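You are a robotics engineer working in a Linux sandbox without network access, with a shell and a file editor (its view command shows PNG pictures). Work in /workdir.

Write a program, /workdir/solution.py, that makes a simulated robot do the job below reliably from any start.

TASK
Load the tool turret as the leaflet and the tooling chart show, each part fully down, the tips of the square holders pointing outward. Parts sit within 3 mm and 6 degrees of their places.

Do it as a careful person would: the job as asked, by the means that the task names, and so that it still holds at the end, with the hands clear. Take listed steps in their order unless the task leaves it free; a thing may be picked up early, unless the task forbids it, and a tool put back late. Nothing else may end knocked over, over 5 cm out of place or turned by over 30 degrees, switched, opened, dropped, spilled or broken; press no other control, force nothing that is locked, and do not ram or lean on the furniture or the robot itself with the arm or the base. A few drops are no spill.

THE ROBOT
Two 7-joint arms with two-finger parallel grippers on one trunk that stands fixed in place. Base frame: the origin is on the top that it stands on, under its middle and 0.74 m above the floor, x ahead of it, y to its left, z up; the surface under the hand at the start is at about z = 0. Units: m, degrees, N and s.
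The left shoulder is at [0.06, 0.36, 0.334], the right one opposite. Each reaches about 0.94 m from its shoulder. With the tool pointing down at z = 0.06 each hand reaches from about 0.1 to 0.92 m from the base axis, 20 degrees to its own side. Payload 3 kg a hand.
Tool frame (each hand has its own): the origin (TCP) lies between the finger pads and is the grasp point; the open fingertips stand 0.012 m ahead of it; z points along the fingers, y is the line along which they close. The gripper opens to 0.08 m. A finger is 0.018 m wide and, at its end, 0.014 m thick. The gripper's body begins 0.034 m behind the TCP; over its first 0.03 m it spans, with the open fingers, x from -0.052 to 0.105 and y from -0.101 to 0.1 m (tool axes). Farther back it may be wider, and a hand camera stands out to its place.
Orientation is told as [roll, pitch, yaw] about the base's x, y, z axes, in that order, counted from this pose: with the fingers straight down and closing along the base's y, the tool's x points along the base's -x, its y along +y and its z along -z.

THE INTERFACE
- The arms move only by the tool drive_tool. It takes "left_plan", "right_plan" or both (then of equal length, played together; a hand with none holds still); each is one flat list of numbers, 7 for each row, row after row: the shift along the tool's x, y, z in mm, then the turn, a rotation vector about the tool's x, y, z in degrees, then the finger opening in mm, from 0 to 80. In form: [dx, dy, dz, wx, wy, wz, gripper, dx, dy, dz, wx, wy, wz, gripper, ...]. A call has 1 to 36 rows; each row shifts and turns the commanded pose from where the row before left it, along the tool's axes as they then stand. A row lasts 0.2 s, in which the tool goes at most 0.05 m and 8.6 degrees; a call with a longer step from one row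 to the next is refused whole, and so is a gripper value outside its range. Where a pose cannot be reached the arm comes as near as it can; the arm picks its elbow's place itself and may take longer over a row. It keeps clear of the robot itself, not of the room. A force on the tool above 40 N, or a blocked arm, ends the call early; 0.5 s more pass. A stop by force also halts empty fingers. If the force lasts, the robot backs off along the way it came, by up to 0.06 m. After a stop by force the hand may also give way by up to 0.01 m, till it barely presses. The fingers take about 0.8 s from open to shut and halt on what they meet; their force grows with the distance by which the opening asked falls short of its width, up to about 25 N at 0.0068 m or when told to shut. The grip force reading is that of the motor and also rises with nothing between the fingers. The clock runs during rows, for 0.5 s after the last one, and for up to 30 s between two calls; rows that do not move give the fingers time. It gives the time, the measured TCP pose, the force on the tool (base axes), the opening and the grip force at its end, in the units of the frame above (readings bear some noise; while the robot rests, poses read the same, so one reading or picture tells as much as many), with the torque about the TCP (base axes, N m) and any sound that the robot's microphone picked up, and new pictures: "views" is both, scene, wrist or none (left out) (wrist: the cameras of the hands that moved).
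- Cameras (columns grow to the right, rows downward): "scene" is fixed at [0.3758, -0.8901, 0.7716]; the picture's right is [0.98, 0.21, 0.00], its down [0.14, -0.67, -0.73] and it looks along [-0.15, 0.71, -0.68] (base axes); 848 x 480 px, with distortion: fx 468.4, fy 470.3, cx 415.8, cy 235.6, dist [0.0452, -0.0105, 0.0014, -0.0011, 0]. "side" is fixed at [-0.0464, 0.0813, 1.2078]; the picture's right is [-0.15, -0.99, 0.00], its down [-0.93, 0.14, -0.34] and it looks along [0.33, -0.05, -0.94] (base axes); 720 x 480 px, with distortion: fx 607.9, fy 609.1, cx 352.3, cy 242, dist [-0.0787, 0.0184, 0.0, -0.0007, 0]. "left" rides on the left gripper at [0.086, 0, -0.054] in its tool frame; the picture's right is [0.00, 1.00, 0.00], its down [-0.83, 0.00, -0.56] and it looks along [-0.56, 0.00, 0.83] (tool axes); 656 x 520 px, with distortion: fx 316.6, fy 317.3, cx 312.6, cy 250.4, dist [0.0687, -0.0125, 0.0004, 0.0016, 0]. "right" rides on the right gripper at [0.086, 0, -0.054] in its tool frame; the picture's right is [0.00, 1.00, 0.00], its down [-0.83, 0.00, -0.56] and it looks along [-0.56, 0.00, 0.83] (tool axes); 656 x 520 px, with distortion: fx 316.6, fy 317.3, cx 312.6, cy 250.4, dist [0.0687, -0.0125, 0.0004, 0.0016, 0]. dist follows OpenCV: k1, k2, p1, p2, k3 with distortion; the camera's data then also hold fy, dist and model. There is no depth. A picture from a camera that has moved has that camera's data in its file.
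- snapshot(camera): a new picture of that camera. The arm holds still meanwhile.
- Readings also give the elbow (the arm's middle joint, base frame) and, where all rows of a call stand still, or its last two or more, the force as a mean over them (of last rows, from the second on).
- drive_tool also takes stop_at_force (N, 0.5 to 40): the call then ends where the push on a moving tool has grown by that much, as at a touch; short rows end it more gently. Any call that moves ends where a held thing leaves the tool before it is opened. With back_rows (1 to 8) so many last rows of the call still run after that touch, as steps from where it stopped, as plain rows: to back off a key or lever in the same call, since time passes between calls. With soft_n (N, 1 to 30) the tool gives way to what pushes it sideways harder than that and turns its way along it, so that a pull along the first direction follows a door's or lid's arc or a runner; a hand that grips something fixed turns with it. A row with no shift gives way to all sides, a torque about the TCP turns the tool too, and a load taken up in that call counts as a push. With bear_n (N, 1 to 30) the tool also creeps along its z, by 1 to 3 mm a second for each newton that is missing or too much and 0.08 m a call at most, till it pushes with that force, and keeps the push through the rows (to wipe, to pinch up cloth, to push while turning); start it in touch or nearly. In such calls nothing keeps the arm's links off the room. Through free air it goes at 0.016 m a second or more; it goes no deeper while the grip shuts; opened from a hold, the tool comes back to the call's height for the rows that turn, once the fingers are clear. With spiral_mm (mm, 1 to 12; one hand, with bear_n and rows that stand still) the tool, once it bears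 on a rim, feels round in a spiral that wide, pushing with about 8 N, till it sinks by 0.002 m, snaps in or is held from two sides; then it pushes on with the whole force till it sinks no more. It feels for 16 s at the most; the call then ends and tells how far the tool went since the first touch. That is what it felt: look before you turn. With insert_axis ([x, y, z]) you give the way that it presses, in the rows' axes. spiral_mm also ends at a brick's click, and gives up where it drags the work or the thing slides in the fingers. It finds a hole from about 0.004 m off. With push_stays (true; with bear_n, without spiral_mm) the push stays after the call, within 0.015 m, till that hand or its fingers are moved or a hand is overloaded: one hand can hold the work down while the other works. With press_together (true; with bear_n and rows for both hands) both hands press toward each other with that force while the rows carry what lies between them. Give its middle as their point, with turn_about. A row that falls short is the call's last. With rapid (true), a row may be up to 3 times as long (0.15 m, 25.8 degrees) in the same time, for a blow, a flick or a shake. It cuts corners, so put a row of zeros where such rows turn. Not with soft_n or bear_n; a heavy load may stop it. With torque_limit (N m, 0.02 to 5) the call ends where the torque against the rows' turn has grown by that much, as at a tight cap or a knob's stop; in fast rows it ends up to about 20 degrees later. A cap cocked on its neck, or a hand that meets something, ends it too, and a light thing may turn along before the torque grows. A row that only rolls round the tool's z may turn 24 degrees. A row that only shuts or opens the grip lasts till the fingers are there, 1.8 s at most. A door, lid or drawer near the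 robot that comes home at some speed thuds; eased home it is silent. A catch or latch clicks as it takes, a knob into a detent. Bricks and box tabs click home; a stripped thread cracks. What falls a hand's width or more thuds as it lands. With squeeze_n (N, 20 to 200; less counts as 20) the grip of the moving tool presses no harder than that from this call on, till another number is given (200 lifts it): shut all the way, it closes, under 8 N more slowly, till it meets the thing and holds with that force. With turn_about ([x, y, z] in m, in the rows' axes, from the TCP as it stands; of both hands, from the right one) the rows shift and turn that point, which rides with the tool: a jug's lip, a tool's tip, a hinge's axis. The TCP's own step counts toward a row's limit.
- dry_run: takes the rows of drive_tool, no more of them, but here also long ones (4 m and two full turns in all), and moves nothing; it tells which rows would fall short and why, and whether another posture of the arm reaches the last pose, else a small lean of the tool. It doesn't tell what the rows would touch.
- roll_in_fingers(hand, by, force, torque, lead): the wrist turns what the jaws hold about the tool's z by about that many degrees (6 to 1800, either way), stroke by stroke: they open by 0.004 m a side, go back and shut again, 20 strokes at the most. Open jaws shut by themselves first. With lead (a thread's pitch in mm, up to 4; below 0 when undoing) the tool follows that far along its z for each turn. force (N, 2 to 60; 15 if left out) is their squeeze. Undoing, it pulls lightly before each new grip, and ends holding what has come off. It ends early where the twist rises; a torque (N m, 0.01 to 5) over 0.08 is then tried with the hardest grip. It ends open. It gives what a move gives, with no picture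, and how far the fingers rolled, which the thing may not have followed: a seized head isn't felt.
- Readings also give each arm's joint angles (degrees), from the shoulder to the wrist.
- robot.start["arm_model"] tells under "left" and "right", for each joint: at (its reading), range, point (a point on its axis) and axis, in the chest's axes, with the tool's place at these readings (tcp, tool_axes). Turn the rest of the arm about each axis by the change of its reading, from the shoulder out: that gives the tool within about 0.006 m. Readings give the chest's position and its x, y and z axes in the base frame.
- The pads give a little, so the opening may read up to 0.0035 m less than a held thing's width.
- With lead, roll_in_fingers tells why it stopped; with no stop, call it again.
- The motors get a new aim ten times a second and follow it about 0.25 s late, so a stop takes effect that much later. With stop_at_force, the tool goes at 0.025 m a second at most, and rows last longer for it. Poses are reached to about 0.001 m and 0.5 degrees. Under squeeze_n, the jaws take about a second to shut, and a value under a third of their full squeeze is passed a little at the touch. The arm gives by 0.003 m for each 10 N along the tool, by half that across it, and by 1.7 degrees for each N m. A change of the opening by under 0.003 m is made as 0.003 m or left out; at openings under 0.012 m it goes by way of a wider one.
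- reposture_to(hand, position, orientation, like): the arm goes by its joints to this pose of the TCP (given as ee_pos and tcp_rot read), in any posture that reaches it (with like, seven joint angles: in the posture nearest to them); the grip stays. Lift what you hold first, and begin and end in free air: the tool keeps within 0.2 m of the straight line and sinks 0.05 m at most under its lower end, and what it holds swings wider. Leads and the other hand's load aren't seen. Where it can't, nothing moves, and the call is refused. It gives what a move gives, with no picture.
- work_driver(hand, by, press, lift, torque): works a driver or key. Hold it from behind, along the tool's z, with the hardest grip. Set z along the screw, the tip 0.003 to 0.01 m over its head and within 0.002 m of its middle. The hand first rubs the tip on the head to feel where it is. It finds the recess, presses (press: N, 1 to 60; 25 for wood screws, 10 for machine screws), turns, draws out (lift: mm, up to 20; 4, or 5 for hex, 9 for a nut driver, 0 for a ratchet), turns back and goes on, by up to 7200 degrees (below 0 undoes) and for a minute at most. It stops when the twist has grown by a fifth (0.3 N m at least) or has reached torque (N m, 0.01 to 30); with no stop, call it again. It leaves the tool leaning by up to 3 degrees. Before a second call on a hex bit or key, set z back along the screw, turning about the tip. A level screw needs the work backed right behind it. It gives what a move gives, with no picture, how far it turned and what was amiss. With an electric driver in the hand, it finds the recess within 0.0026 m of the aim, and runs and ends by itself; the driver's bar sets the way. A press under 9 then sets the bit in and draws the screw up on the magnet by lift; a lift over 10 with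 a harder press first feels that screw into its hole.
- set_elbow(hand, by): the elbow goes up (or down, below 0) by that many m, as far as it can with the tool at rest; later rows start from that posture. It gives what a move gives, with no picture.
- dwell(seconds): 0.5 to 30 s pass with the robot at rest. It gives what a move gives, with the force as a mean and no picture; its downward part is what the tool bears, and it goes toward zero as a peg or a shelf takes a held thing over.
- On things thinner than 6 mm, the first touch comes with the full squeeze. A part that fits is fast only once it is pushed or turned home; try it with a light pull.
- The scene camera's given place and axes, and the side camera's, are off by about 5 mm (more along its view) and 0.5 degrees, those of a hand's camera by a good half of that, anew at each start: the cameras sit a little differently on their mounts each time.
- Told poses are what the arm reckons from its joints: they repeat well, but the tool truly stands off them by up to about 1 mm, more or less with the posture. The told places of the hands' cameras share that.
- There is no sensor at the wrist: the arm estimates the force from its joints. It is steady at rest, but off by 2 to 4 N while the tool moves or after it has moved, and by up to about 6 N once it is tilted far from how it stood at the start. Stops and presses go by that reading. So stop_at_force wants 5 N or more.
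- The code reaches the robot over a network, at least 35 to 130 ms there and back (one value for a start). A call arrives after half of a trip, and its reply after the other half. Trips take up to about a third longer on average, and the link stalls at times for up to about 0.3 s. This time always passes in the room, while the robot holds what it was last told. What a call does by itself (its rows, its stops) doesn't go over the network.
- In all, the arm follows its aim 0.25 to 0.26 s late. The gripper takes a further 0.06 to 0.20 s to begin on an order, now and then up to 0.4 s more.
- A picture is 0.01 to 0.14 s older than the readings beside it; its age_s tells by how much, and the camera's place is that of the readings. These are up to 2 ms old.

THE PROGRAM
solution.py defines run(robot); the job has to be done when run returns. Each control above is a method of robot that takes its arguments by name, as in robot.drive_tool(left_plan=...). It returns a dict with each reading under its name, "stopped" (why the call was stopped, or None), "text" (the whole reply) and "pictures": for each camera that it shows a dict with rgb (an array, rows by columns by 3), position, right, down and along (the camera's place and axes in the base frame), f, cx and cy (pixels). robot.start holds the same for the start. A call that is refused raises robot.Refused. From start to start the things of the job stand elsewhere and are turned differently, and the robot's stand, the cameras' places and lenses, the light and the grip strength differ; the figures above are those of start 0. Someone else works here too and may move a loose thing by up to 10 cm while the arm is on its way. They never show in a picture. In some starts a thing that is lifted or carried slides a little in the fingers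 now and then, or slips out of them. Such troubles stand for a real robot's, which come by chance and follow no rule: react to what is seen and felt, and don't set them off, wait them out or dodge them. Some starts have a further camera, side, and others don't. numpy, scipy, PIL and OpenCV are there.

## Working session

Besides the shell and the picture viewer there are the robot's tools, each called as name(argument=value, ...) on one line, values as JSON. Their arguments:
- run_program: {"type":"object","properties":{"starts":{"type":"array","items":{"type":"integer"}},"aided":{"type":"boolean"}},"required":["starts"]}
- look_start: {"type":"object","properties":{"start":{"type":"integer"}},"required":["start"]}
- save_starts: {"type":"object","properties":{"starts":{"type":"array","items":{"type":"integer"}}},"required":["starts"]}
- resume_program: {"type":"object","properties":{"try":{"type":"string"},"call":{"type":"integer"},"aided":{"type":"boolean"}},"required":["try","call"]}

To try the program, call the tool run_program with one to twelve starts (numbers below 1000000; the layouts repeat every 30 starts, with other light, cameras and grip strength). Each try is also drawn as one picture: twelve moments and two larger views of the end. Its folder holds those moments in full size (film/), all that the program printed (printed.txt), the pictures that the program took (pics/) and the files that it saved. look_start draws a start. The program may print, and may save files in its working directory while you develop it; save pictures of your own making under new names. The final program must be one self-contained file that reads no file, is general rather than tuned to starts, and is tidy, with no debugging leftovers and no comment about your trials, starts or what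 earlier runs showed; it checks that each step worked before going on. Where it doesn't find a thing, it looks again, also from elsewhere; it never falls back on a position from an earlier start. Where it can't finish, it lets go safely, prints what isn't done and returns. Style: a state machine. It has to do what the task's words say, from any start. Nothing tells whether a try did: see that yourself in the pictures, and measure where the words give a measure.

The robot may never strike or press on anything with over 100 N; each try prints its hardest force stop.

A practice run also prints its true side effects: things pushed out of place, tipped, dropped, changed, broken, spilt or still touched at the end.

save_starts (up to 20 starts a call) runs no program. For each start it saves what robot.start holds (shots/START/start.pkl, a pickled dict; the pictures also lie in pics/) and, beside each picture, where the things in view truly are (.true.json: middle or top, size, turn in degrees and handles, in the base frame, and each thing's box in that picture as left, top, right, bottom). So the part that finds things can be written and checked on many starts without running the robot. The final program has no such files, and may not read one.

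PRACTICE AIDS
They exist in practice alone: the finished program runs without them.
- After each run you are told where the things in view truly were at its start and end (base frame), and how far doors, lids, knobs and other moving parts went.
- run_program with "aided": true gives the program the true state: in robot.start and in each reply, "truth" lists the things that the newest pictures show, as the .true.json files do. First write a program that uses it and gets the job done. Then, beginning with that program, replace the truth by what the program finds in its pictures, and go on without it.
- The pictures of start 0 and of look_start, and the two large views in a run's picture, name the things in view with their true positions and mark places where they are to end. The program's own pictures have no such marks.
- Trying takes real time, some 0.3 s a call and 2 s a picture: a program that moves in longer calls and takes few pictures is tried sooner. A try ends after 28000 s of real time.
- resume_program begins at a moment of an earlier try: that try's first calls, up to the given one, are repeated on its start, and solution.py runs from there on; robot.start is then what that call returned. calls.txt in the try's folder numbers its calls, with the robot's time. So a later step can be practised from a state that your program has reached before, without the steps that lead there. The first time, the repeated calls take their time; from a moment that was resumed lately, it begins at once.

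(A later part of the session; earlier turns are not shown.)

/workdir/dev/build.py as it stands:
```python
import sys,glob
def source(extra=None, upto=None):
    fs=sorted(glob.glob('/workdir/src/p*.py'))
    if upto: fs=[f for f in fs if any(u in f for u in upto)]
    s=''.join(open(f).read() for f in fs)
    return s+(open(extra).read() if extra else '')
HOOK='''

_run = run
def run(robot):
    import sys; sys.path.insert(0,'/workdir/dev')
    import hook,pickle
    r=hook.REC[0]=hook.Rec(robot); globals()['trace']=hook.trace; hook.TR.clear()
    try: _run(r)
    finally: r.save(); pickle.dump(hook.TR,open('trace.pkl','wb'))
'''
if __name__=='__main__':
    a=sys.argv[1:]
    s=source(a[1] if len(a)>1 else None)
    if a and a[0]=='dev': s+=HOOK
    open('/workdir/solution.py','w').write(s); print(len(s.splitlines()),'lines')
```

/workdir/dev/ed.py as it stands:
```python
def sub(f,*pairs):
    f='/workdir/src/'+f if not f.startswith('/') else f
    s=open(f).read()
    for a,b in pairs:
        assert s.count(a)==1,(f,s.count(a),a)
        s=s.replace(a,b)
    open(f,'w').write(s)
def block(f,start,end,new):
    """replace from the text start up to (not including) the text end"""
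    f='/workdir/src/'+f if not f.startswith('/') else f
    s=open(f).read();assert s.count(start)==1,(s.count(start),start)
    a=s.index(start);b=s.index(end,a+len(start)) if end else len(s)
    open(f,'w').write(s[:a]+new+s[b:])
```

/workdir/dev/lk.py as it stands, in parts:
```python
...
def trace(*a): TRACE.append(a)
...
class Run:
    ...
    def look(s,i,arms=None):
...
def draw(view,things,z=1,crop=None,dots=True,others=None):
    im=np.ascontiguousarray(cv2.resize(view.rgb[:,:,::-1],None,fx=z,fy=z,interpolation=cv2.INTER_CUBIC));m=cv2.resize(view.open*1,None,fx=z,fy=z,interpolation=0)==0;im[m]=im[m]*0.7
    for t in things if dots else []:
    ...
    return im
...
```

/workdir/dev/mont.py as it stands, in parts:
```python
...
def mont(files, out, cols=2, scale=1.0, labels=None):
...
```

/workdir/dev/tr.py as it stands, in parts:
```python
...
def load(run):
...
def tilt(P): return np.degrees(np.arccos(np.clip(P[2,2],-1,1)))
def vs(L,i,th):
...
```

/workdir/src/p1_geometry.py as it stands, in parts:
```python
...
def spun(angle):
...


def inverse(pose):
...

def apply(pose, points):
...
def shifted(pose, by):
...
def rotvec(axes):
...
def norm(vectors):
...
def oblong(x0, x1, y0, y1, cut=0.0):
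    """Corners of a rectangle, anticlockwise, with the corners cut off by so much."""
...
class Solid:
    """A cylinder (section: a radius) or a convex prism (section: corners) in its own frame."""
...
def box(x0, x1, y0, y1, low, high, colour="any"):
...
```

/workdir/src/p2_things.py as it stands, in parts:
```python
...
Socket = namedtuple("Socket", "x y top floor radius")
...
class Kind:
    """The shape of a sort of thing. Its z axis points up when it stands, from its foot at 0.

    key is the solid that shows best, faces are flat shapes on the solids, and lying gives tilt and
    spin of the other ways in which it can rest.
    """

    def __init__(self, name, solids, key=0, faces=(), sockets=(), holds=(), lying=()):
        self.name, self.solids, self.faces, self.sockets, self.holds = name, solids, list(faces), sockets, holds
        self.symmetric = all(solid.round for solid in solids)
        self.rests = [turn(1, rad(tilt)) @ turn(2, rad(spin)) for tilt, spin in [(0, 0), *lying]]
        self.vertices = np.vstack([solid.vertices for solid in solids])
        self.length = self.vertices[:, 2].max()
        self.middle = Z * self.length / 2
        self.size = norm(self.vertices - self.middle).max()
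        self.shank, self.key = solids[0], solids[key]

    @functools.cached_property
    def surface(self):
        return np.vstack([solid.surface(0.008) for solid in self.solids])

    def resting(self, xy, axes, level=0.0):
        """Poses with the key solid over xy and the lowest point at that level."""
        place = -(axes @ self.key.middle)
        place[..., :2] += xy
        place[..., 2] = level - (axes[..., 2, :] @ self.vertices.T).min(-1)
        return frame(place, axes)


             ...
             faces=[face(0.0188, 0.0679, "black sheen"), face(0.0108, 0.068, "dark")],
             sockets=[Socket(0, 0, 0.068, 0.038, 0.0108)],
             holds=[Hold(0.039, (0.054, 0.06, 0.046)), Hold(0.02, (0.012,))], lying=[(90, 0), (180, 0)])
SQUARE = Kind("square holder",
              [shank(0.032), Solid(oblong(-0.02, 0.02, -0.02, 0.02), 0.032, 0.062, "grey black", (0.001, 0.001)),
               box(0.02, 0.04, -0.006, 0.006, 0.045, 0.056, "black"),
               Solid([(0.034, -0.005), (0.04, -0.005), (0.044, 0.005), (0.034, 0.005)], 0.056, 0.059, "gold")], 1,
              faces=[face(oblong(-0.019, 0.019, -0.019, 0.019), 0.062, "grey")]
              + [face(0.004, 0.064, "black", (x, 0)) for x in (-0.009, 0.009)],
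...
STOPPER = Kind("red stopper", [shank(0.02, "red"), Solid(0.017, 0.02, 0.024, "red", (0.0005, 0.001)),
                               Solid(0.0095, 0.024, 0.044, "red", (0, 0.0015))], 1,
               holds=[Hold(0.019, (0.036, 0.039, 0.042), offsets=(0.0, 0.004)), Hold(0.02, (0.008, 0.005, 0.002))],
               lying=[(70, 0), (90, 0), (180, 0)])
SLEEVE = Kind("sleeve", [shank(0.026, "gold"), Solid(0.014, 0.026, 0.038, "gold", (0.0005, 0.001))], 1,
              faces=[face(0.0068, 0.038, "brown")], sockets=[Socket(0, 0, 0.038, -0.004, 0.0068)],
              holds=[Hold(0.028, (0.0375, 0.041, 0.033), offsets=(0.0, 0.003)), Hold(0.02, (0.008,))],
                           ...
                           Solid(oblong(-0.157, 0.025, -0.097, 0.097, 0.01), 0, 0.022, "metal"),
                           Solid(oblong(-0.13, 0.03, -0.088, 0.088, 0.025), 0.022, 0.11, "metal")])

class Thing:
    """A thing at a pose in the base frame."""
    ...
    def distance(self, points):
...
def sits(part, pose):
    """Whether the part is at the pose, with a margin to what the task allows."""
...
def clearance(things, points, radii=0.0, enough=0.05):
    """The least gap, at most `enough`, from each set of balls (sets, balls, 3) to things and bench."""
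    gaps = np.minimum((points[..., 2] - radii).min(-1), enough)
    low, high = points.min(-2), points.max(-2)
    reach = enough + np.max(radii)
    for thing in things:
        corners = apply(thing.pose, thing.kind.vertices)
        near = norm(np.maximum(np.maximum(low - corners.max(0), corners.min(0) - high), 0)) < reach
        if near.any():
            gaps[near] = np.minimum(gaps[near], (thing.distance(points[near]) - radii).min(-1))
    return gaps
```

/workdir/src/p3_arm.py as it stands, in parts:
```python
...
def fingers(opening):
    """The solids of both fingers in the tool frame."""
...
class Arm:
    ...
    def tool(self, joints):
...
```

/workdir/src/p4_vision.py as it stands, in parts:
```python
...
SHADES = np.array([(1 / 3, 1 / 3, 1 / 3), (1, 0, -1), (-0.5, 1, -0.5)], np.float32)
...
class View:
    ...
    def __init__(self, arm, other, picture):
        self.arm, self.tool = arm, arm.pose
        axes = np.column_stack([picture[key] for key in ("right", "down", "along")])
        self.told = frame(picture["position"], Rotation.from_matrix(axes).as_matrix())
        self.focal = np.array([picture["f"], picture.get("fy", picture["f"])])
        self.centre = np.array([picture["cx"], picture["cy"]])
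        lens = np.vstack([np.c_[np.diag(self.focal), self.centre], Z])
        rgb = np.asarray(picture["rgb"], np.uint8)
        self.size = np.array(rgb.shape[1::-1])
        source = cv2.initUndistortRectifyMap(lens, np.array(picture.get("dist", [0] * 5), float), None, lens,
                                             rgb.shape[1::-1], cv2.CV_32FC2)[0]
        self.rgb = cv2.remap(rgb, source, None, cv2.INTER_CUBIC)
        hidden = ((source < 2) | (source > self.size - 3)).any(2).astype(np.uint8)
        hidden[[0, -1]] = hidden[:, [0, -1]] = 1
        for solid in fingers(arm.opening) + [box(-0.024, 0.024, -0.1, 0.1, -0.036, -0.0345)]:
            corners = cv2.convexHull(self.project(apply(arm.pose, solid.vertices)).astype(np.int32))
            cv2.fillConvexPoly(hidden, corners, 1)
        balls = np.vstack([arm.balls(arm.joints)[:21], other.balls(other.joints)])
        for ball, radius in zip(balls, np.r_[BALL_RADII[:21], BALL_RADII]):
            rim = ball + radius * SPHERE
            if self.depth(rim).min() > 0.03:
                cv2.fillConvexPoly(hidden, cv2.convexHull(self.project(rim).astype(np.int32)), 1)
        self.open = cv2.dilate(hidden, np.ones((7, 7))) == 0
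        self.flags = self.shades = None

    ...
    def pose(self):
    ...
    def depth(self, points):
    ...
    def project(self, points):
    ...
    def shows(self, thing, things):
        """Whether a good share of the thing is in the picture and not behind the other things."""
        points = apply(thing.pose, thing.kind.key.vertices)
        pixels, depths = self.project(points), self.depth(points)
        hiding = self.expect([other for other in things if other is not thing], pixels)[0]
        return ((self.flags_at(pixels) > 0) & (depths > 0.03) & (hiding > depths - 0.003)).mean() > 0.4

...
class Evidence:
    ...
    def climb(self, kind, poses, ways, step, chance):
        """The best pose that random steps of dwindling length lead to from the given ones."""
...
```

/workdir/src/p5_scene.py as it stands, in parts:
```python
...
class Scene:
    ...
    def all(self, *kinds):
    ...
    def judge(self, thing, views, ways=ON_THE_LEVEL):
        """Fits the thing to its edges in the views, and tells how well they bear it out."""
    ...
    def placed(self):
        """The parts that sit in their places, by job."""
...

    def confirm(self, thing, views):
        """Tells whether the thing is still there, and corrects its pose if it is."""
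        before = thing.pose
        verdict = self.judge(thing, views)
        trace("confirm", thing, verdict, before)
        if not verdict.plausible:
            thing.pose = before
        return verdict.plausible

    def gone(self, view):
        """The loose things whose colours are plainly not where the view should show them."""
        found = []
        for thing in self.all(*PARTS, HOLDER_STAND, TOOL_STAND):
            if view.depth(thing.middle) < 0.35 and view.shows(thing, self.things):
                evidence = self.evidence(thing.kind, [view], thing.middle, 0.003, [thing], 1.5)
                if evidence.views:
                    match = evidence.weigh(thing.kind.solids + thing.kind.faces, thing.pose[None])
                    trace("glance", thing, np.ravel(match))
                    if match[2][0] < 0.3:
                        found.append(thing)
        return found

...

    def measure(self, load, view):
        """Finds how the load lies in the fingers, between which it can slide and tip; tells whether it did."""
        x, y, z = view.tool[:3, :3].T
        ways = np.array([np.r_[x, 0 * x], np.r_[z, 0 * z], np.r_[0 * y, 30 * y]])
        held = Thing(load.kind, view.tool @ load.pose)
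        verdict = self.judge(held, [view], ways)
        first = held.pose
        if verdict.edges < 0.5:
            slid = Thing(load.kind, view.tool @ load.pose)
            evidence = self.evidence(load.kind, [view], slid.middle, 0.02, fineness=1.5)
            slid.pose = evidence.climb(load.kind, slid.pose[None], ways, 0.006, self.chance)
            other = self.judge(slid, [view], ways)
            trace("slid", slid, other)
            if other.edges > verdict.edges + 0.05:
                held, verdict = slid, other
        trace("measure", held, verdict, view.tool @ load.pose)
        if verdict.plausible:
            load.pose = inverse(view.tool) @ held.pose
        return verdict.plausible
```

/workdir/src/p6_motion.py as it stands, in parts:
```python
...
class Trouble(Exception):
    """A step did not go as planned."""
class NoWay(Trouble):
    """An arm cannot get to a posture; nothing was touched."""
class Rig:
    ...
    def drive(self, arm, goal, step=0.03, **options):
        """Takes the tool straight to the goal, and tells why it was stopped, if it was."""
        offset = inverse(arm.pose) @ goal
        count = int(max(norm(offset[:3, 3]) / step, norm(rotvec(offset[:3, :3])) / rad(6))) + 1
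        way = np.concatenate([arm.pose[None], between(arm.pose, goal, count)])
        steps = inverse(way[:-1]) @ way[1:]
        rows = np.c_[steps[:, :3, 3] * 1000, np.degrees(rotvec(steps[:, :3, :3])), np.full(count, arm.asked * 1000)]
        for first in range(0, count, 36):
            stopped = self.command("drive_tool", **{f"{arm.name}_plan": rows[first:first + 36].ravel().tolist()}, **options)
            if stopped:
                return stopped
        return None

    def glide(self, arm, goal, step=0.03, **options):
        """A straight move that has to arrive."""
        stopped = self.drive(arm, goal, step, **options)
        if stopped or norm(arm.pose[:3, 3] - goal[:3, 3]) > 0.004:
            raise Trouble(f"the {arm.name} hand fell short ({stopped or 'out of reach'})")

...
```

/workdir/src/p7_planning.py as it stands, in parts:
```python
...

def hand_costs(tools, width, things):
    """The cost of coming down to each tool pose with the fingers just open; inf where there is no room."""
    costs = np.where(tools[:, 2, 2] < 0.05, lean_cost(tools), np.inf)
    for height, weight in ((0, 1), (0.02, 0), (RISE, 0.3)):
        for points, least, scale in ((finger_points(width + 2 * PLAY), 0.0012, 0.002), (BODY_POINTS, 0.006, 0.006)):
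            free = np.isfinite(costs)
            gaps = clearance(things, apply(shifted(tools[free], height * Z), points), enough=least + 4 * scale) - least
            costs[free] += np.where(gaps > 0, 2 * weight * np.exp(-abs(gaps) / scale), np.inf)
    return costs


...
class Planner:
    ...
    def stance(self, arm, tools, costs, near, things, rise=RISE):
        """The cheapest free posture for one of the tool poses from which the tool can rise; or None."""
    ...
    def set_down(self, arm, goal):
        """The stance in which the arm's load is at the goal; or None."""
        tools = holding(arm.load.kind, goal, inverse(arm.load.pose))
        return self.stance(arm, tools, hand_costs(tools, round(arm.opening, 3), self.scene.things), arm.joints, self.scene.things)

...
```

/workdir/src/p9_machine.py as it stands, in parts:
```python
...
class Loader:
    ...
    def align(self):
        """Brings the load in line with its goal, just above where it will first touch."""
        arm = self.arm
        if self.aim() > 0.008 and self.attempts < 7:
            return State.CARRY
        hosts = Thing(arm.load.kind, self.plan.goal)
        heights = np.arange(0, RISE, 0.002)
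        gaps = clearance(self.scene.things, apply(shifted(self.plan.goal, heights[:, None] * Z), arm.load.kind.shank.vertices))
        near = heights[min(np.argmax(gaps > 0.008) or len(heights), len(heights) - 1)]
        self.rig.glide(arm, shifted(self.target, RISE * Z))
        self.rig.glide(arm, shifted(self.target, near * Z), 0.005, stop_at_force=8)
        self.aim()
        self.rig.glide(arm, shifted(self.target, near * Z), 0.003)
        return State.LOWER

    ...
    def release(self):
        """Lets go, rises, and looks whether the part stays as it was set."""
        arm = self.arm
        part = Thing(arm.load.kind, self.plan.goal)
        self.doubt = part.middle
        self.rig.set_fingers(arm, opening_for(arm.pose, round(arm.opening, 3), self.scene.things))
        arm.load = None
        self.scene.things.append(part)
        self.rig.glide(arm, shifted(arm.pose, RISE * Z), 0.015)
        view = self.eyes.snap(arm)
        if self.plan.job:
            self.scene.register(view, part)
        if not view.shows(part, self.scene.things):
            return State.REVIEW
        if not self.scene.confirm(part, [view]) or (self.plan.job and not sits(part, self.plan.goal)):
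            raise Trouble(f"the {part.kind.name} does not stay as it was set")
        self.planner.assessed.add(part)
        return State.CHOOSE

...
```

```bash
cd /workdir/dev && python - <<'E'
from ed import *
sub('p2_things.py',('sockets=[Socket(0, 0, 0.068, 0.038, 0.0108)]','sockets=[Socket(0, 0, 0.068, 0.04, 0.0108)]'),
('Socket(0, 0, 0.038, -0.004, 0.0068)','Socket(0, 0, 0.038, -0.002, 0.0068)'),
('Solid(oblong(-0.02, 0.02, -0.02, 0.02), 0.032','Solid(oblong(-0.02, 0.02, -0.02, 0.02, 0.0015), 0.032'),
('''    key is the solid that shows best, faces are flat shapes on the solids, and lying gives tilt and
    spin of the other ways in which it can rest.''','''    key is the solid that shows best, faces are flat shapes on the solids, lying gives tilt and spin
    of the other ways in which it can rest, and margin is how far the robot keeps off it by itself.'''),
('holds=(), lying=()):','holds=(), lying=(), margin=0.0):'),
('        self.shank, self.key = solids[0], solids[key]','        self.shank, self.key, self.margin = solids[0], solids[key], margin'),
('0.022, 0.11, "metal")])','0.022, 0.11, "metal")], margin=0.024)'),
('    reach = enough + np.max(radii)\n',''),
('high), 0)) < reach','high), 0)) < enough + np.max(radii) + margin'),
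('        corners = apply(thing.pose, thing.kind.vertices)\n','        corners, margin = apply(thing.pose, thing.kind.vertices), thing.kind.margin\n'),
('(thing.distance(points[near]) - radii).min(-1))','(thing.distance(points[near]) - radii).min(-1) - margin)'))
sub('p4_vision.py',('''        for solid in fingers(arm.opening) + [box(-0.024''','''        self.fingers = Kind("fingers", fingers(arm.opening))
        for solid in self.fingers.solids * (not arm.load) + [box(-0.024'''),
('''        for thing in things:
            corners = apply(thing.pose, thing.kind.vertices)
            depths''','''        for thing in things + [Thing(self.fingers, self.tool)]:
            corners = apply(thing.pose, thing.kind.vertices)
            depths'''),
('''"""Whether a good share of the thing is in the picture and not behind the other things."""
''','''"""Whether a good share of the thing is seen, from near enough and steeply enough to place it."""
        sight = self.pose[:3, 3] - thing.middle
        if sight @ sight > 0.65 * sight[2]:
            return False
'''))
block('p5_scene.py','    def confirm(self','    def gone(self','''    def confirm(self, thing, views):
        """Tells whether the thing is still there, and corrects its pose; a seated part can only spin."""
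        before, seated = thing.pose, thing in self.placed().values()
        verdict = self.judge(thing, views)
        trace("confirm", thing, verdict, before)
        change = inverse(before) @ thing.pose
        there = verdict.plausible and not (seated and norm(change[:3, 3]) > 0.0035)
        if seated or not there:
            thing.pose = before @ spun(there * rotvec(change[:3, :3])[2])
        return there

''')
block('p5_scene.py','    def measure(self','','''    def measure(self, load, view):
        """Finds how the load lies in the fingers, between which it can slide and tip; tells whether it did."""
        x, y, z = view.tool[:3, :3].T
        held, slid = (Thing(load.kind, view.tool @ load.pose) for _ in range(2))
        upward = np.cross(y, held.middle - view.pose[:3, 3])
        verdict = self.judge(held, [view], np.array([np.r_[y, 0 * y], np.r_[upward / norm(upward), 0 * y]]))
        trace("measure", held, verdict, view.tool @ load.pose)
        ways = np.array([np.r_[x, 0 * x], np.r_[z, 0 * z], np.r_[0 * y, 30 * y]])
        if verdict.edges < 0.4:
            slid.pose = shifted(slid.pose, y * (y @ (held.middle - slid.middle)))
            evidence = self.evidence(load.kind, [view], slid.middle, 0.02, fineness=1.5)
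            slid.pose = evidence.climb(load.kind, slid.pose[None], ways, 0.006, self.chance)
            other = self.judge(slid, [view], ways)
            trace("measure", slid, other, held.pose)
            if other.edges > verdict.edges + 0.25:
                held, verdict = slid, other
        if verdict.plausible:
            load.pose = inverse(view.tool) @ held.pose
        return verdict.plausible
''')
sub('p7_planning.py',('def hand_costs(tools, width, things):','def hand_costs(tools, width, things, leeway=0.0):'),
('enough=least + 4 * scale) - least','enough=least + 4 * scale) - least + leeway'),
('''        return self.stance(arm, tools, hand_costs(tools, round(arm.opening, 3), self.scene.things), arm.joints, self.scene.things)''',
'''        costs = hand_costs(tools, round(arm.opening, 3), self.scene.things, 0.0015)
        return self.stance(arm, tools, costs, arm.joints, self.scene.things)'''))
sub('p6_motion.py',('''        if stopped or norm(arm.pose[:3, 3] - goal[:3, 3]) > 0.004:
            raise Trouble(f"the {arm.name} hand fell short ({stopped or 'out of reach'})")''','''        if stopped:
            raise Trouble(f"the {arm.name} hand was stopped ({stopped})")
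        if norm(arm.pose[:3, 3] - goal[:3, 3]) > 0.003:
            arm.barred.append(arm.joints)
            raise NoWay(f"the {arm.name} hand does not reach")'''))
sub('p9_machine.py',('''        hosts = Thing(arm.load.kind, self.plan.goal)
''',''),('''(self.plan.job and not sits(part, self.plan.goal))''','''not sits(part, self.plan.goal)'''),
('''        if not self.scene.confirm(part, [view]) or not sits(part, self.plan.goal):''','''        if not self.scene.confirm(part, [view]):'''))
E
cd .. && python dev/build.py dev
```

```text
1822 lines
```

run_program(starts=[1,3,5,6,7,9], aided=true)

```text
start 1: the program ran to its end; ended at 1045 s after 577 calls; force stops 0; side effects: none; picture: runs/013_start1/film.png
truly, at the start (base frame, m): round tool holder middle [0.438, 0.209, 0.034], turned -131.0 degrees; round tool holder middle [0.189, 0.139, 0.034], turned 34.0 degrees; round tool holder middle [0.273, -0.136, 0.034], turned 54.0 degrees; round tool holder middle [0.474, -0.103, 0.034], turned -155.0 degrees; square tool holder middle [0.192, 0.262, 0.033], turned -68.0 degrees; square tool holder middle [0.132, -0.05, 0.033], turned -26.0 degrees; blanking stopper middle [0.343, 0.49, 0.022], turned -117.0 degrees; blanking stopper middle [0.163, 0.026, 0.022], turned 116.0 degrees; reducing sleeve middle [0.272, 0.174, 0.019], turned -74.0 degrees; reducing sleeve middle [0.109, -0.181, 0.019], turned -173.0 degrees; twist drill middle [0.281, 0.407, 0.062], turned -92.0 degrees; reamer middle [0.302, -0.412, 0.049], turned -92.0 degrees; boring bar middle [0.336, 0.405, 0.05], turned -92.0 degrees; stock stop middle [0.478, -0.17, 0.034], turned 8.0 degrees; leaflet middle [0.637, 0.026, 0.133], turned -84.0 degrees; tool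 stand middle [0.281, 0.407, 0.016], turned -92.0 degrees
truly, at the end (base frame, m): round tool holder middle [0.438, 0.209, 0.034], turned -131.0 degrees; round tool holder middle [0.189, 0.139, 0.034], turned 34.0 degrees; round tool holder middle [0.273, -0.136, 0.034], turned 54.0 degrees; round tool holder middle [0.474, -0.103, 0.034], turned -155.0 degrees; square tool holder middle [0.242, 0.0, 0.057], turned -180.0 degrees; square tool holder middle [0.132, -0.05, 0.033], turned -26.0 degrees; blanking stopper middle [0.343, 0.49, 0.022], turned -117.0 degrees; blanking stopper middle [0.163, 0.026, 0.022], turned 116.0 degrees; reducing sleeve middle [0.272, 0.174, 0.019], turned -74.0 degrees; reducing sleeve middle [0.109, -0.181, 0.019], turned -173.0 degrees; twist drill middle [0.281, 0.407, 0.062], turned -92.0 degrees; reamer middle [0.302, -0.412, 0.049], turned -92.0 degrees; boring bar middle [0.336, 0.405, 0.05], turned -92.0 degrees; stock stop middle [0.478, -0.17, 0.034], turned 8.0 degrees
approach: the square holder is not where it was
approach: the square holder is not where it was
approach: the square holder is not where it was
approach: the square holder is not where it was
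approach: the square holder is not where it was
approach: the square holder is not where it was
approach: the square holder is not where it was
approach: the square holder is not where it was
approach: the square holder is not where it was
approach: the square holder is not where it was
approach: the square holder is not where it was
approach: the square holder is not where it was
approach: the square holder is not where it was
approach: the square holder is not where it was
approach: the square holder is not where it was
approach: the square holder is not where it was
approach: the square holder is not where it was
approach: the square holder is not where it was
approach: the square holder is not where it was
approach: the square holder is not where it was
approach: the square holder is not where it was
approach: the square holder is not where it was
approach: the square holder is not where it was
approach: the square holder is not where it was
approach: the square holder is not where it was
approach: the square holder is not where it was
approach: the square holder is not where it was
approach: the square holder is not where it was
approach: the square holder is not where it was
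approach: the square holder is not where it was
Not done: square holder in station 6, red stopper in station 3, red stopper in station 8, round holder in station 2, round holder in station 4, round holder in station 5, round holder in station 7, sleeve in station 2, sleeve in station 5, stock stop in station 7, boring bar in station 4, reamer in station 5, twist drill in station 2

start 3: the program ran to its end; ended at 717 s after 463 calls; force stops 0; side effects: none; picture: runs/013_start3/film.png
truly, at the start (base frame, m): round tool holder middle [0.111, 0.163, 0.034], turned 104.0 degrees; round tool holder middle [0.163, 0.063, 0.034], turned -106.0 degrees; round tool holder middle [0.13, -0.452, 0.034], turned 92.0 degrees; round tool holder middle [0.457, -0.545, 0.034], turned 59.0 degrees; square tool holder middle [0.542, 0.189, 0.033], turned -134.0 degrees; square tool holder middle [0.174, -0.168, 0.033], turned 155.0 degrees; blanking stopper middle [0.206, 0.072, 0.022], turned -26.0 degrees; blanking stopper middle [0.421, -0.413, 0.022], turned 102.0 degrees; reducing sleeve middle [0.454, 0.198, 0.019], turned -85.0 degrees; reducing sleeve middle [0.407, -0.252, 0.019], turned 110.0 degrees; twist drill middle [0.368, 0.321, 0.062], turned -94.0 degrees; reamer middle [0.334, -0.51, 0.049], turned -90.0 degrees; boring bar middle [0.423, 0.317, 0.05], turned -94.0 degrees; stock stop middle [0.166, -0.27, 0.014], turned -48.0 degrees; leaflet middle [0.622, -0.08, 0.133], turned -93.0 degrees; tooling chart middle [0.628, -0.552, 0.133], turned -78.0 degrees
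truly, at the end (base frame, m): round tool holder middle [0.279, -0.161, 0.058], turned 172.0 degrees; round tool holder middle [0.401, -0.161, 0.058], turned -109.0 degrees; round tool holder middle [0.34, -0.014, 0.058], turned -92.0 degrees; round tool holder middle [0.426, -0.1, 0.058], turned 59.0 degrees; square tool holder middle [0.409, -0.031, 0.057], turned 45.0 degrees; square tool holder middle [0.242, -0.1, 0.057], turned -180.0 degrees; blanking stopper middle [0.34, -0.186, 0.059], turned -101.0 degrees; blanking stopper middle [0.279, -0.039, 0.058], turned 98.0 degrees; reducing sleeve middle [0.426, -0.1, 0.085], turned -75.0 degrees; reducing sleeve middle [0.279, -0.161, 0.085], turned -175.0 degrees; twist drill middle [0.278, -0.16, 0.122], turned -64.0 degrees; reamer middle [0.426, -0.1, 0.109], turned -30.0 degrees; boring bar middle [0.401, -0.161, 0.11], turned -46.0 degrees; stock stop middle [0.166, -0.27, 0.014], turned -48.0 degrees
release: the right hand does not reach
Not done: stock stop in station 7

start 5: the program ran to its end; ended at 788 s after 473 calls; force stops 0; side effects: none; picture: runs/013_start5/film.png
truly, at the start (base frame, m): round tool holder middle [0.135, 0.598, 0.034], turned -51.0 degrees; round tool holder middle [0.129, 0.045, 0.034], turned 176.0 degrees; round tool holder middle [0.395, -0.178, 0.034], turned -53.0 degrees; round tool holder middle [0.432, -0.072, 0.034], turned -13.0 degrees; square tool holder middle [0.105, 0.177, 0.033], turned -69.0 degrees; square tool holder middle [0.193, -0.035, 0.033], turned -81.0 degrees; blanking stopper middle [0.3, 0.26, 0.022], turned -90.0 degrees; blanking stopper middle [0.132, -0.199, 0.022], turned -148.0 degrees; reducing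 sleeve middle [0.399, 0.472, 0.019], turned -3.0 degrees; reducing sleeve middle [0.116, -0.064, 0.019], turned 85.0 degrees; twist drill middle [0.264, 0.5, 0.062], turned -102.0 degrees; reamer middle [0.37, -0.317, 0.049], turned -107.0 degrees; boring bar middle [0.318, 0.488, 0.05], turned -102.0 degrees; stock stop middle [0.08, -0.134, 0.034], turned -49.0 degrees; leaflet middle [0.59, 0.209, 0.133], turned -97.0 degrees; tool stand middle [0.264, 0.5, 0.016], turned -102.0 degrees
truly, at the end (base frame, m): round tool holder middle [0.29, 0.186, 0.058], turned -175.0 degrees; round tool holder middle [0.376, 0.1, 0.058], turned 147.0 degrees; round tool holder middle [0.35, 0.039, 0.058], turned -43.0 degrees; round tool holder middle [0.229, 0.04, 0.058], turned 112.0 degrees; square tool holder middle [0.192, 0.1, 0.057], turned 180.0 degrees; square tool holder middle [0.36, 0.169, 0.057], turned 45.0 degrees; blanking stopper middle [0.29, 0.014, 0.058], turned 87.0 degrees; blanking stopper middle [0.229, 0.161, 0.058], turned -179.0 degrees; reducing sleeve middle [0.229, 0.04, 0.085], turned -120.0 degrees; reducing sleeve middle [0.375, 0.1, 0.085], turned 80.0 degrees; twist drill middle [0.229, 0.04, 0.122], turned 169.0 degrees; reamer middle [0.375, 0.1, 0.109], turned 163.0 degrees; boring bar middle [0.35, 0.039, 0.11], turned -122.0 degrees; stock stop middle [0.29, 0.186, 0.098], turned -128.0 degrees
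release: the right hand does not reach
grip: the square holder is not where it was
release: the right hand does not reach
carry: the left arm was stopped (stopped (left hand): the held thing left the tool; the commanded pose is now the measured one)
The turret is loaded.

start 6: the program ran to its end; ended at 1634 s after 952 calls; force stops 0; side effects: none; picture: runs/013_start6/film.png
truly, at the start (base frame, m): round tool holder middle [0.2, 0.269, 0.034], turned 20.0 degrees; round tool holder middle [0.453, 0.464, 0.034], turned 83.0 degrees; round tool holder middle [0.452, -0.014, 0.034], turned -118.0 degrees; round tool holder middle [0.107, 0.187, 0.034], turned -156.0 degrees; square tool holder middle [0.1, 0.539, 0.033], turned 65.0 degrees; square tool holder middle [0.075, 0.103, 0.033], turned 58.0 degrees; blanking stopper middle [0.452, 0.314, 0.022], turned -162.0 degrees; blanking stopper middle [0.438, -0.119, 0.022], turned 135.0 degrees; reducing sleeve middle [0.469, 0.581, 0.019], turned 29.0 degrees; reducing sleeve middle [0.191, -0.051, 0.019], turned -145.0 degrees; twist drill middle [0.313, 0.63, 0.062], turned -87.0 degrees; reamer middle [0.319, -0.19, 0.049], turned -90.0 degrees; boring bar middle [0.368, 0.633, 0.05], turned -87.0 degrees; stock stop middle [0.328, -0.283, 0.034], turned 57.0 degrees; leaflet middle [0.639, 0.318, 0.133], turned -90.0 degrees; tooling chart middle [0.61, -0.147, 0.133], turned -94.0 degrees
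truly, at the end (base frame, m): round tool holder middle [0.2, 0.269, 0.034], turned 20.0 degrees; round tool holder middle [0.453, 0.464, 0.034], turned 83.0 degrees; round tool holder middle [0.452, -0.014, 0.034], turned -118.0 degrees; round tool holder middle [0.107, 0.187, 0.034], turned -156.0 degrees; square tool holder middle [0.075, 0.103, 0.033], turned 58.0 degrees; blanking stopper middle [0.452, 0.314, 0.022], turned -162.0 degrees; blanking stopper middle [0.438, -0.119, 0.022], turned 135.0 degrees; reducing sleeve middle [0.469, 0.581, 0.019], turned 29.0 degrees; reducing sleeve middle [0.191, -0.051, 0.019], turned -145.0 degrees; twist drill middle [0.313, 0.63, 0.062], turned -87.0 degrees; reamer middle [0.319, -0.19, 0.049], turned -90.0 degrees; boring bar middle [0.368, 0.633, 0.05], turned -87.0 degrees; stock stop middle [0.328, -0.283, 0.034], turned 57.0 degrees; holder stand middle [0.295, -0.075, 0.019], turned -90.0 degrees; tool stand middle [0.319, -0.19, 0.016], turned -90.0 degrees; tool stand middle [0.313, 0.63, 0.016], turned -87.0 degrees
grip: the square holder is not where it was
grip: the square holder is not where it was
grip: the square holder is not where it was
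grip: the square holder is not where it was
grip: the square holder is not where it was
grip: the square holder is not where it was
grip: the square holder is not where it was
grip: the square holder is not where it was
grip: the square holder is not where it was
grip: the square holder is not where it was
grip: the square holder is not where it was
grip: the square holder is not where it was
grip: the square holder is not where it was
grip: the square holder is not where it was
grip: the square holder is not where it was
grip: the square holder is not where it was
grip: the square holder is not where it was
grip: the square holder is not where it was
grip: the square holder is not where it was
grip: the square holder is not where it was
grip: the square holder is not where it was
grip: the square holder is not where it was
grip: the square holder is not where it was
grip: the square holder is not where it was
grip: the square holder is not where it was
grip: the square holder is not where it was
grip: the square holder is not where it was
grip: the square holder is not where it was
grip: the square holder is not where it was
grip: the square holder is not where it was
let_go: no free way for the right arm
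Not done: square holder in station 1, square holder in station 6, red stopper in station 3, red stopper in station 8, round holder in station 2, round holder in station 4, round holder in station 5, round holder in station 7, sleeve in station 2, sleeve in station 5, stock stop in station 7, boring bar in station 4, reamer in station 5, twist drill in station 2

start 7: the program ran to its end; ended at 762 s after 476 calls; force stops 0; side effects: none; picture: runs/013_start7/film.png
truly, at the start (base frame, m): round tool holder middle [0.38, 0.157, 0.034], turned 105.0 degrees; round tool holder middle [0.171, 0.248, 0.034], turned 0.0 degrees; round tool holder middle [0.476, -0.304, 0.034], turned 25.0 degrees; round tool holder middle [0.196, -0.149, 0.034], turned -144.0 degrees; square tool holder middle [0.277, 0.142, 0.033], turned -25.0 degrees; square tool holder middle [0.184, -0.248, 0.033], turned 31.0 degrees; blanking stopper middle [0.163, 0.054, 0.022], turned 173.0 degrees; blanking stopper middle [0.432, -0.276, 0.016], turned 122.0 degrees; reducing sleeve middle [0.502, 0.196, 0.019], turned -45.0 degrees; reducing sleeve middle [0.21, -0.03, 0.019], turned 37.0 degrees; twist drill middle [0.279, 0.405, 0.062], turned -84.0 degrees; reamer middle [0.4, -0.428, 0.049], turned -62.0 degrees; boring bar middle [0.334, 0.411, 0.05], turned -84.0 degrees; stock stop middle [0.205, -0.341, 0.034], turned 105.0 degrees; leaflet middle [0.657, 0.01, 0.133], turned -87.0 degrees; holder stand middle [0.295, 0.275, 0.019], turned -90.0 degrees
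truly, at the end (base frame, m): round tool holder middle [0.279, -0.061, 0.058], turned 24.0 degrees; round tool holder middle [0.401, -0.061, 0.058], turned 1.0 degrees; round tool holder middle [0.34, 0.086, 0.058], turned 33.0 degrees; round tool holder middle [0.426, 0.0, 0.058], turned -140.0 degrees; square tool holder middle [0.41, 0.069, 0.057], turned 45.0 degrees; square tool holder middle [0.242, 0.0, 0.057], turned -180.0 degrees; blanking stopper middle [0.34, -0.086, 0.058], turned 81.0 degrees; blanking stopper middle [0.279, 0.061, 0.058], turned 56.0 degrees; reducing sleeve middle [0.28, -0.061, 0.085], turned -78.0 degrees; reducing sleeve middle [0.425, 0.0, 0.085], turned -28.0 degrees; twist drill middle [0.28, -0.061, 0.122], turned -49.0 degrees; reamer middle [0.425, 0.0, 0.109], turned -2.0 degrees; boring bar middle [0.4, -0.061, 0.11], turned -57.0 degrees; stock stop middle [0.34, 0.086, 0.098], turned 43.0 degrees
release: the right hand does not reach
approach: a round holder is not where it was
lower: the round holder stops 4 mm short
lower: the round holder stops 4 mm short
release: the left hand does not reach
release: the twist drill does not stay as it was set
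The turret is loaded.

start 9: the program ran to its end; ended at 768 s after 484 calls; force stops 0; side effects: none; picture: runs/013_start9/film.png
truly, at the start (base frame, m): round tool holder middle [0.228, 0.18, 0.034], turned -80.0 degrees; round tool holder middle [0.104, 0.187, 0.034], turned -173.0 degrees; round tool holder middle [0.396, -0.16, 0.034], turned -21.0 degrees; round tool holder middle [0.441, -0.235, 0.034], turned 25.0 degrees; square tool holder middle [0.426, 0.234, 0.033], turned -52.0 degrees; square tool holder middle [0.125, -0.123, 0.033], turned -131.0 degrees; blanking stopper middle [0.21, 0.066, 0.022], turned -24.0 degrees; blanking stopper middle [0.467, -0.117, 0.022], turned 41.0 degrees; reducing sleeve middle [0.194, 0.386, 0.019], turned -42.0 degrees; reducing sleeve middle [0.486, -0.359, 0.019], turned -10.0 degrees; twist drill middle [0.409, 0.422, 0.062], turned -121.0 degrees; reamer middle [0.32, -0.402, 0.049], turned -75.0 degrees; boring bar middle [0.456, 0.394, 0.05], turned -121.0 degrees; stock stop middle [0.224, -0.156, 0.034], turned -29.0 degrees; tooling chart middle [0.639, -0.345, 0.133], turned -90.0 degrees; leaflet middle [0.617, 0.102, 0.133], turned -86.0 degrees
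truly, at the end (base frame, m): round tool holder middle [0.34, 0.086, 0.058], turned -102.0 degrees; round tool holder middle [0.426, 0.0, 0.058], turned -110.0 degrees; round tool holder middle [0.279, -0.061, 0.058], turned -65.0 degrees; round tool holder middle [0.4, -0.061, 0.058], turned 98.0 degrees; square tool holder middle [0.241, 0.001, 0.057], turned 179.0 degrees; square tool holder middle [0.409, 0.069, 0.057], turned 45.0 degrees; blanking stopper middle [0.34, -0.086, 0.058], turned -67.0 degrees; blanking stopper middle [0.279, 0.061, 0.058], turned 160.0 degrees; reducing sleeve middle [0.426, 0.001, 0.085], turned 15.0 degrees; reducing sleeve middle [0.279, -0.061, 0.085], turned 36.0 degrees; twist drill middle [0.28, -0.061, 0.122], turned -163.0 degrees; reamer middle [0.426, 0.001, 0.109], turned -76.0 degrees; boring bar middle [0.4, -0.061, 0.11], turned -90.0 degrees; stock stop middle [0.339, 0.086, 0.098], turned -53.0 degrees
release: the left hand does not reach
grip: the right hand was stopped (stopped in row 4 (right hand): the held thing left the tool; the commanded pose is now the measured one)
grip: the right hand was stopped (stopped in row 5 (right hand): the held thing left the tool; the commanded pose is now the measured one)
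The turret is loaded.
```

```bash
cd /workdir/dev; python tr.py 013_start1 0 130 -q | cut -c1-140 | tail -12; python tr.py 013_start6 0 110 -q | cut -c1-140| tail -8; python - <<'E'
from tr import *
for s in (3,5,7,9):
    L,T=load(f'013_start{s}')
    for i,l in enumerate(L):
        if not isinstance(l[2],str) and l[0]=='drive_tool' and 'out of reach' in l[2]['text']:
            h='left' if 'left_plan' in l[1] else 'right'
            print(s,i,[x for x in l[2]['text'].split('\n') if 'out of reach' in x][0][50:],np.round(l[2][h+'_joint angles']),np.round(l[2][h+'_ee_pos'],2))
E
```

```text
90 confirm square holder [0.27 0.4  0.52] moved [ 0.6 -0.3  0. ] err[-0.3 -0.5 -0.5] tilt 0.0/0
90 --RECOVER cpu 60 real 221
91 --REVIEW cpu 60 real 222
101 == PLAN square holder [131. -50.  32.] tilt 0 left lean 15 cost 2.6 job 6 q [ 55   4  24 148  17  38  40]
107 confirm square holder [0.28 0.41 0.53] moved [ 0.8 -0.   0. ] err[-0.4 -0.6 -0.5] tilt 0.0/0
107 --RECOVER cpu 62 real 239
108 --REVIEW cpu 62 real 240
117 == PLAN square holder [131. -50.  33.] tilt 0 left lean 15 cost 2.6 job 6 q [ 55   4  24 148  17  38  40]
123 confirm square holder [0.27 0.42 0.53] moved [ 1.1 -0.   0. ] err[-0.2 -0.6 -0.5] tilt 0.0/0
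123 --RECOVER cpu 63 real 256
124 --REVIEW cpu 63 real 257
calls 578 cpu 121 real 916
70 confirm square holder [-0.28  0.38  0.3 ] moved [0.8 0.7 0. ] err[ 3.  -1.7 -0.5] tilt 0.0/0
70 --RECOVER cpu 53 real 199
71 --REVIEW cpu 53 real 200
85 == PLAN square holder [ 75. 103.  32.] tilt 0 right lean 15 cost 4.4 job 1 q [   7   55   80  133  -52   66 -115]
97 confirm square holder [-0.25  0.4   0.34] moved [0.6 0.5 0. ] err[ 2.6 -1.7 -0.5] tilt 0.0/0
97 --RECOVER cpu 56 real 226
98 --REVIEW cpu 56 real 227
calls 953 cpu 161 real 1445
```

```bash
cd /workdir/dev && python - <<'E'
from lk import *
ims=[]
for run,i in (('013_start1',90),('013_start6',70)):
    r=Run(run);v,sc,arm=r.look(i);ims.append(draw(v,sc.things,1.3))
    th=min(sc.all(SQUARE),key=lambda t:norm(t.middle-v.tool[:3,3]));p=v.project(th.middle).astype(int)
    im=cv2.GaussianBlur(v.rgb.astype(np.float32),(0,0),2)/arm.white;sh=np.log(im+0.04)@SHADES.T
    print(run,arm.white,[sh[p[1]+dy,p[0]+dx] for dx,dy in((0,0),(0,-25),(0,25),(20,0),(100,-60))])
mont(ims,'/workdir/view/a.png',2)
for s in (3,5,7,9):
    L,T=TRM.load(f'013_start{s}')
    for k,t in enumerate(T):
        if t[2]=='state' and t[3]=='RECOVER' and [x for x in T[:k] if x[2]=='state'][-1][3]=='RELEASE':
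            i=t[0]
            if L[i][0]!='drive_tool': continue
            h='left' if 'left_plan' in L[i][1] else 'right'
            print(s,i,[np.round(np.array(L[j][2][h+'_ee_pos'])*1000,1) for j in (i-2,i-1,i)],L[i-2][2][h+'_force'],L[i-1][2][h+'_force'],L[i][2]['stopped'])
E
```

```text
013_start1 [92.   91.   84.53] [array([-0.56, -0.04,  0.  ]), array([-0.96, -0.28,  0.01]), array([-1.05,  0.03,  0.04]), array([-0.47, -0.03,  0.  ]), array([-0.89, -0.32,  0.02])]
013_start6 [ 95.59 102.    98.76] [array([-1.63, -0.29, -0.02]), array([-1.56, -0.26,  0.04]), array([-0.64,  1.05,  0.34]), array([-1.59, -0.31, -0.01]), array([-0.37, -0.31, -0.  ])]
3 203 [array([425.9, -99.8,  81.6]), array([425.8, -99.9,  81.6]), array([ 426.6, -100.5,  153.6])] [0.3, -0.1, 2.2] [1.0, 0.5, -0.2] None
5 81 [array([203.2,  99.8,  76.4]), array([203.2,  99.8,  76.5]), array([203. ,  99.6, 148.4])] [0.2, -0.7, 2.1] [0.8, 0.6, -0.3] None
5 202 [array([228.8,  38.3,  80.9]), array([228.8,  38.3,  80.9]), array([229. ,  36.8, 151.3])] [-4.0, 2.6, 7.8] [-0.2, 0.7, -0.8] None
7 142 [array([340.1, -84.9,  75.9]), array([340., -85.,  76.]), array([339.9, -84.8, 147.9])] [-1.9, -3.3, 7.5] [0.3, -0.1, 0.0] None
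7 311 [array([340.4,  89.2,  79.6]), array([340.4,  89. ,  79.6]), array([340.5,  89.3, 150.5])] [-5.1, 1.2, 13.0] [-2.9, -0.4, 0.1] None
9 76 [array([253.9,   0.7,  75. ]), array([253.9,   0.7,  75. ]), array([253.3,   1.8, 145.1])] [-0.4, -4.3, 8.0] [0.5, -4.6, -0.1] None
```

View /workdir/view/a.png

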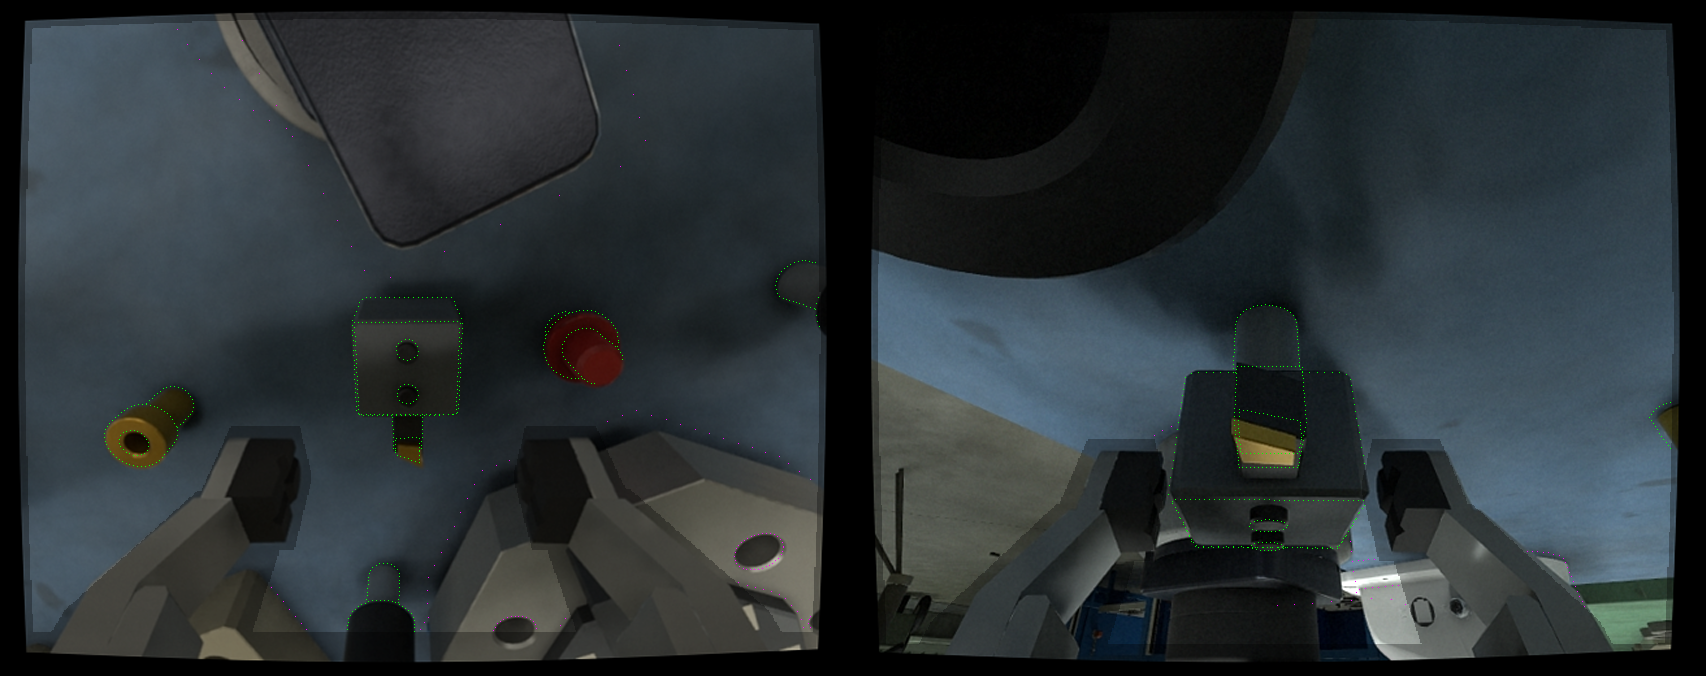

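```bash
cd /workdir/dev && cat > sl.py <<'E'
"""Truth of the held part in the tool frame, against the load model before each look."""
from tr import *
DOWN=np.diag([-1.,1,-1])
for run in sys.argv[1:]:
    L,T=load(run);print(run);line=[]
    for i,cpu,tag,*x in T:
        if tag=='grip': 
            if line and max(l[0] for l in line)>2.3: print(' ',name,*[l[1] for l in line])
            line=[];name=f'{x[0][0]} {x[2]}'
        if tag=='snap' and x[0]['load']:
            j=i
            while L[j][0]=='snapshot' or isinstance(L[j][2],str): j-=1
            h=x[0]['arm'];P=np.eye(4);P[:3,:3]=R.from_euler('xyz',L[j][2][h+'_tcp_rot'],True).as_matrix()@DOWN;P[:3,3]=L[j][2][h+'_ee_pos']
            th=(x[0]['load'][0],P@x[0]['load'][1]);v=vs(L,i,th)
            if v is None: continue
            e=-P[:3,:3].T@v[0];dt=abs(v[1]-tilt(th[1]))
            line.append((max(np.linalg.norm(e),dt/1.5),f'|{i}:{np.round(e).astype(int)} t{tilt(th[1]):.0f}/{v[1]} L{180-tilt(P):.0f}'))
    if line and max(l[0] for l in line)>2.3: print(' ',name,*[l[1] for l in line])
E
python sl.py 013_start{3,5,7,9}; python - <<'E'
from tr import *
import collections
W=collections.defaultdict(list)
for run in ['011_start0','011_start2']+[f'013_start{s}' for s in (3,5,7,9)]:
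    L,T=load(run)
    for i,cpu,tag,*x in T:
        if tag=='grip': W[x[0][0],x[1]].append(round(x[2]*1e4))
        if tag in('lower',): W['short'].append(round(x[1]*1e3))
for k,v in W.items(): print(k,dict(sorted(collections.Counter(v).items())))
E
```

```text
013_start3
  square holder 0.0402 |63:[-2  1  0] t0/0 L0 |65:[-2  1  0] t0/0 L0 |68:[-2  2  0] t0/0 L0
  red stopper 0.0191 |84:[ 0  0 -1] t0/180 L15 |87:[ 0  0 -1] t0/179 L15 |90:[ 0  0 -1] t0/180 L15
013_start5
  square holder 0.0399 |118:[1 0 0] t0/0 L0 |121:[ 1  0 -1] t0/0 L0 |124:[2 2 0] t0/0 L0
013_start7
  round holder 0.0193 |257:[ 0  0 -1] t90/90 L0 |262:[0 0 2] t90/94 L0 |265:[1 1 2] t90/95 L0 |269:[ 0 -1  2] t90/94 L0 |271:[0 1 3] t90/94 L0 |274:[ 0 -1  2] t90/94 L0 |278:[-1 -1  2] t90/94 L0 |280:[0 0 2] t90/94 L0 |283:[0 0 2] t90/93 L0
013_start9
  round holder 0.0389 |246:[ 3  0 -1] t0/0 L15 |249:[ 2  0 -1] t0/0 L15 |252:[ 3 -1 -1] t0/0 L15
  boring bar 0.0136 |406:[2 1 1] t1/0 L15 |408:[ 2 -1  1] t0/0 L15 |411:[ 2 -1  0] t0/1 L15
  twist drill 0.0116 |456:[4 0 2] t0/0 L15 |458:[ 2 -1 -1] t0/0 L15 |461:[ 1 -1 -1] t0/0 L15
('square holder', 0.04) {398: 2, 399: 14, 400: 4, 402: 1}
short {-2: 1, -1: 24, 0: 41, 1: 13, 2: 1, 3: 4, 4: 4, 5: 1, 9: 1, 12: 1, 14: 1, 16: 1, 17: 3, 18: 2, 19: 2, 21: 1, 24: 2, 28: 3, 29: 4, 30: 2, 31: 3, 33: 1}
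('red stopper', 0.019) {186: 1, 188: 2, 189: 5, 190: 4, 191: 2}
('round holder', 0.039) {386: 6, 387: 4, 388: 9, 389: 5, 390: 2}
('sleeve', 0.028) {269: 4, 270: 3, 272: 2, 273: 3, 274: 8, 275: 1}
('stock stop', 0.032) {312: 1, 314: 2, 315: 1, 316: 2, 318: 1}
('boring bar', 0.014) {136: 4, 137: 3, 138: 3}
('reamer', 0.013) {0: 3, 126: 2, 128: 2, 129: 3}
('twist drill', 0.012) {113: 1, 114: 2, 115: 1, 116: 1}
('stock stop', 0.02) {194: 1}
('round holder', 0.02) {193: 1}
```

```bash
cd /workdir/dev && python tr.py 013_start3 -q | grep -i "plan red"; python - <<'E'
from lk import *
r=Run('013_start3');ims=[]
S=sorted(r.snaps)
plans=[t[0] for t in r.T if t[2]=='plan' and t[3] and t[3]['part'][0]=='red stopper']
for p in plans:
    for i in [k for k in S if k>p][:4]:
        v,sc,arm=r.look(i);th=Thing(STOPPER,v.tool@arm.load.pose) if arm.load else min(sc.all(STOPPER),key=lambda t:norm(t.middle-v.tool[:3,3]))
        u,w=v.project(th.middle);h=int(0.032*316/v.depth(th.middle))
        im=draw(v,[th],5,(u-h,w-h,2*h,2*h),dots=False);im=np.clip(im*2.0,0,255).astype(np.uint8);ims.append(cv2.resize(im,(440,440),interpolation=cv2.INTER_AREA))
mont(ims,'/workdir/view/a.png',4)
E
```

```text
75 == PLAN red stopper [206.  73.  22.] tilt 0 left lean 15 cost 2.9 job 3 q [ 42  -6  20 162  22  36  27]
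95 == PLAN red stopper [ 421. -414.   22.] tilt 0 right lean 15 cost 2.4 job 8 q [-17   1   7 153   7  41  12]
```

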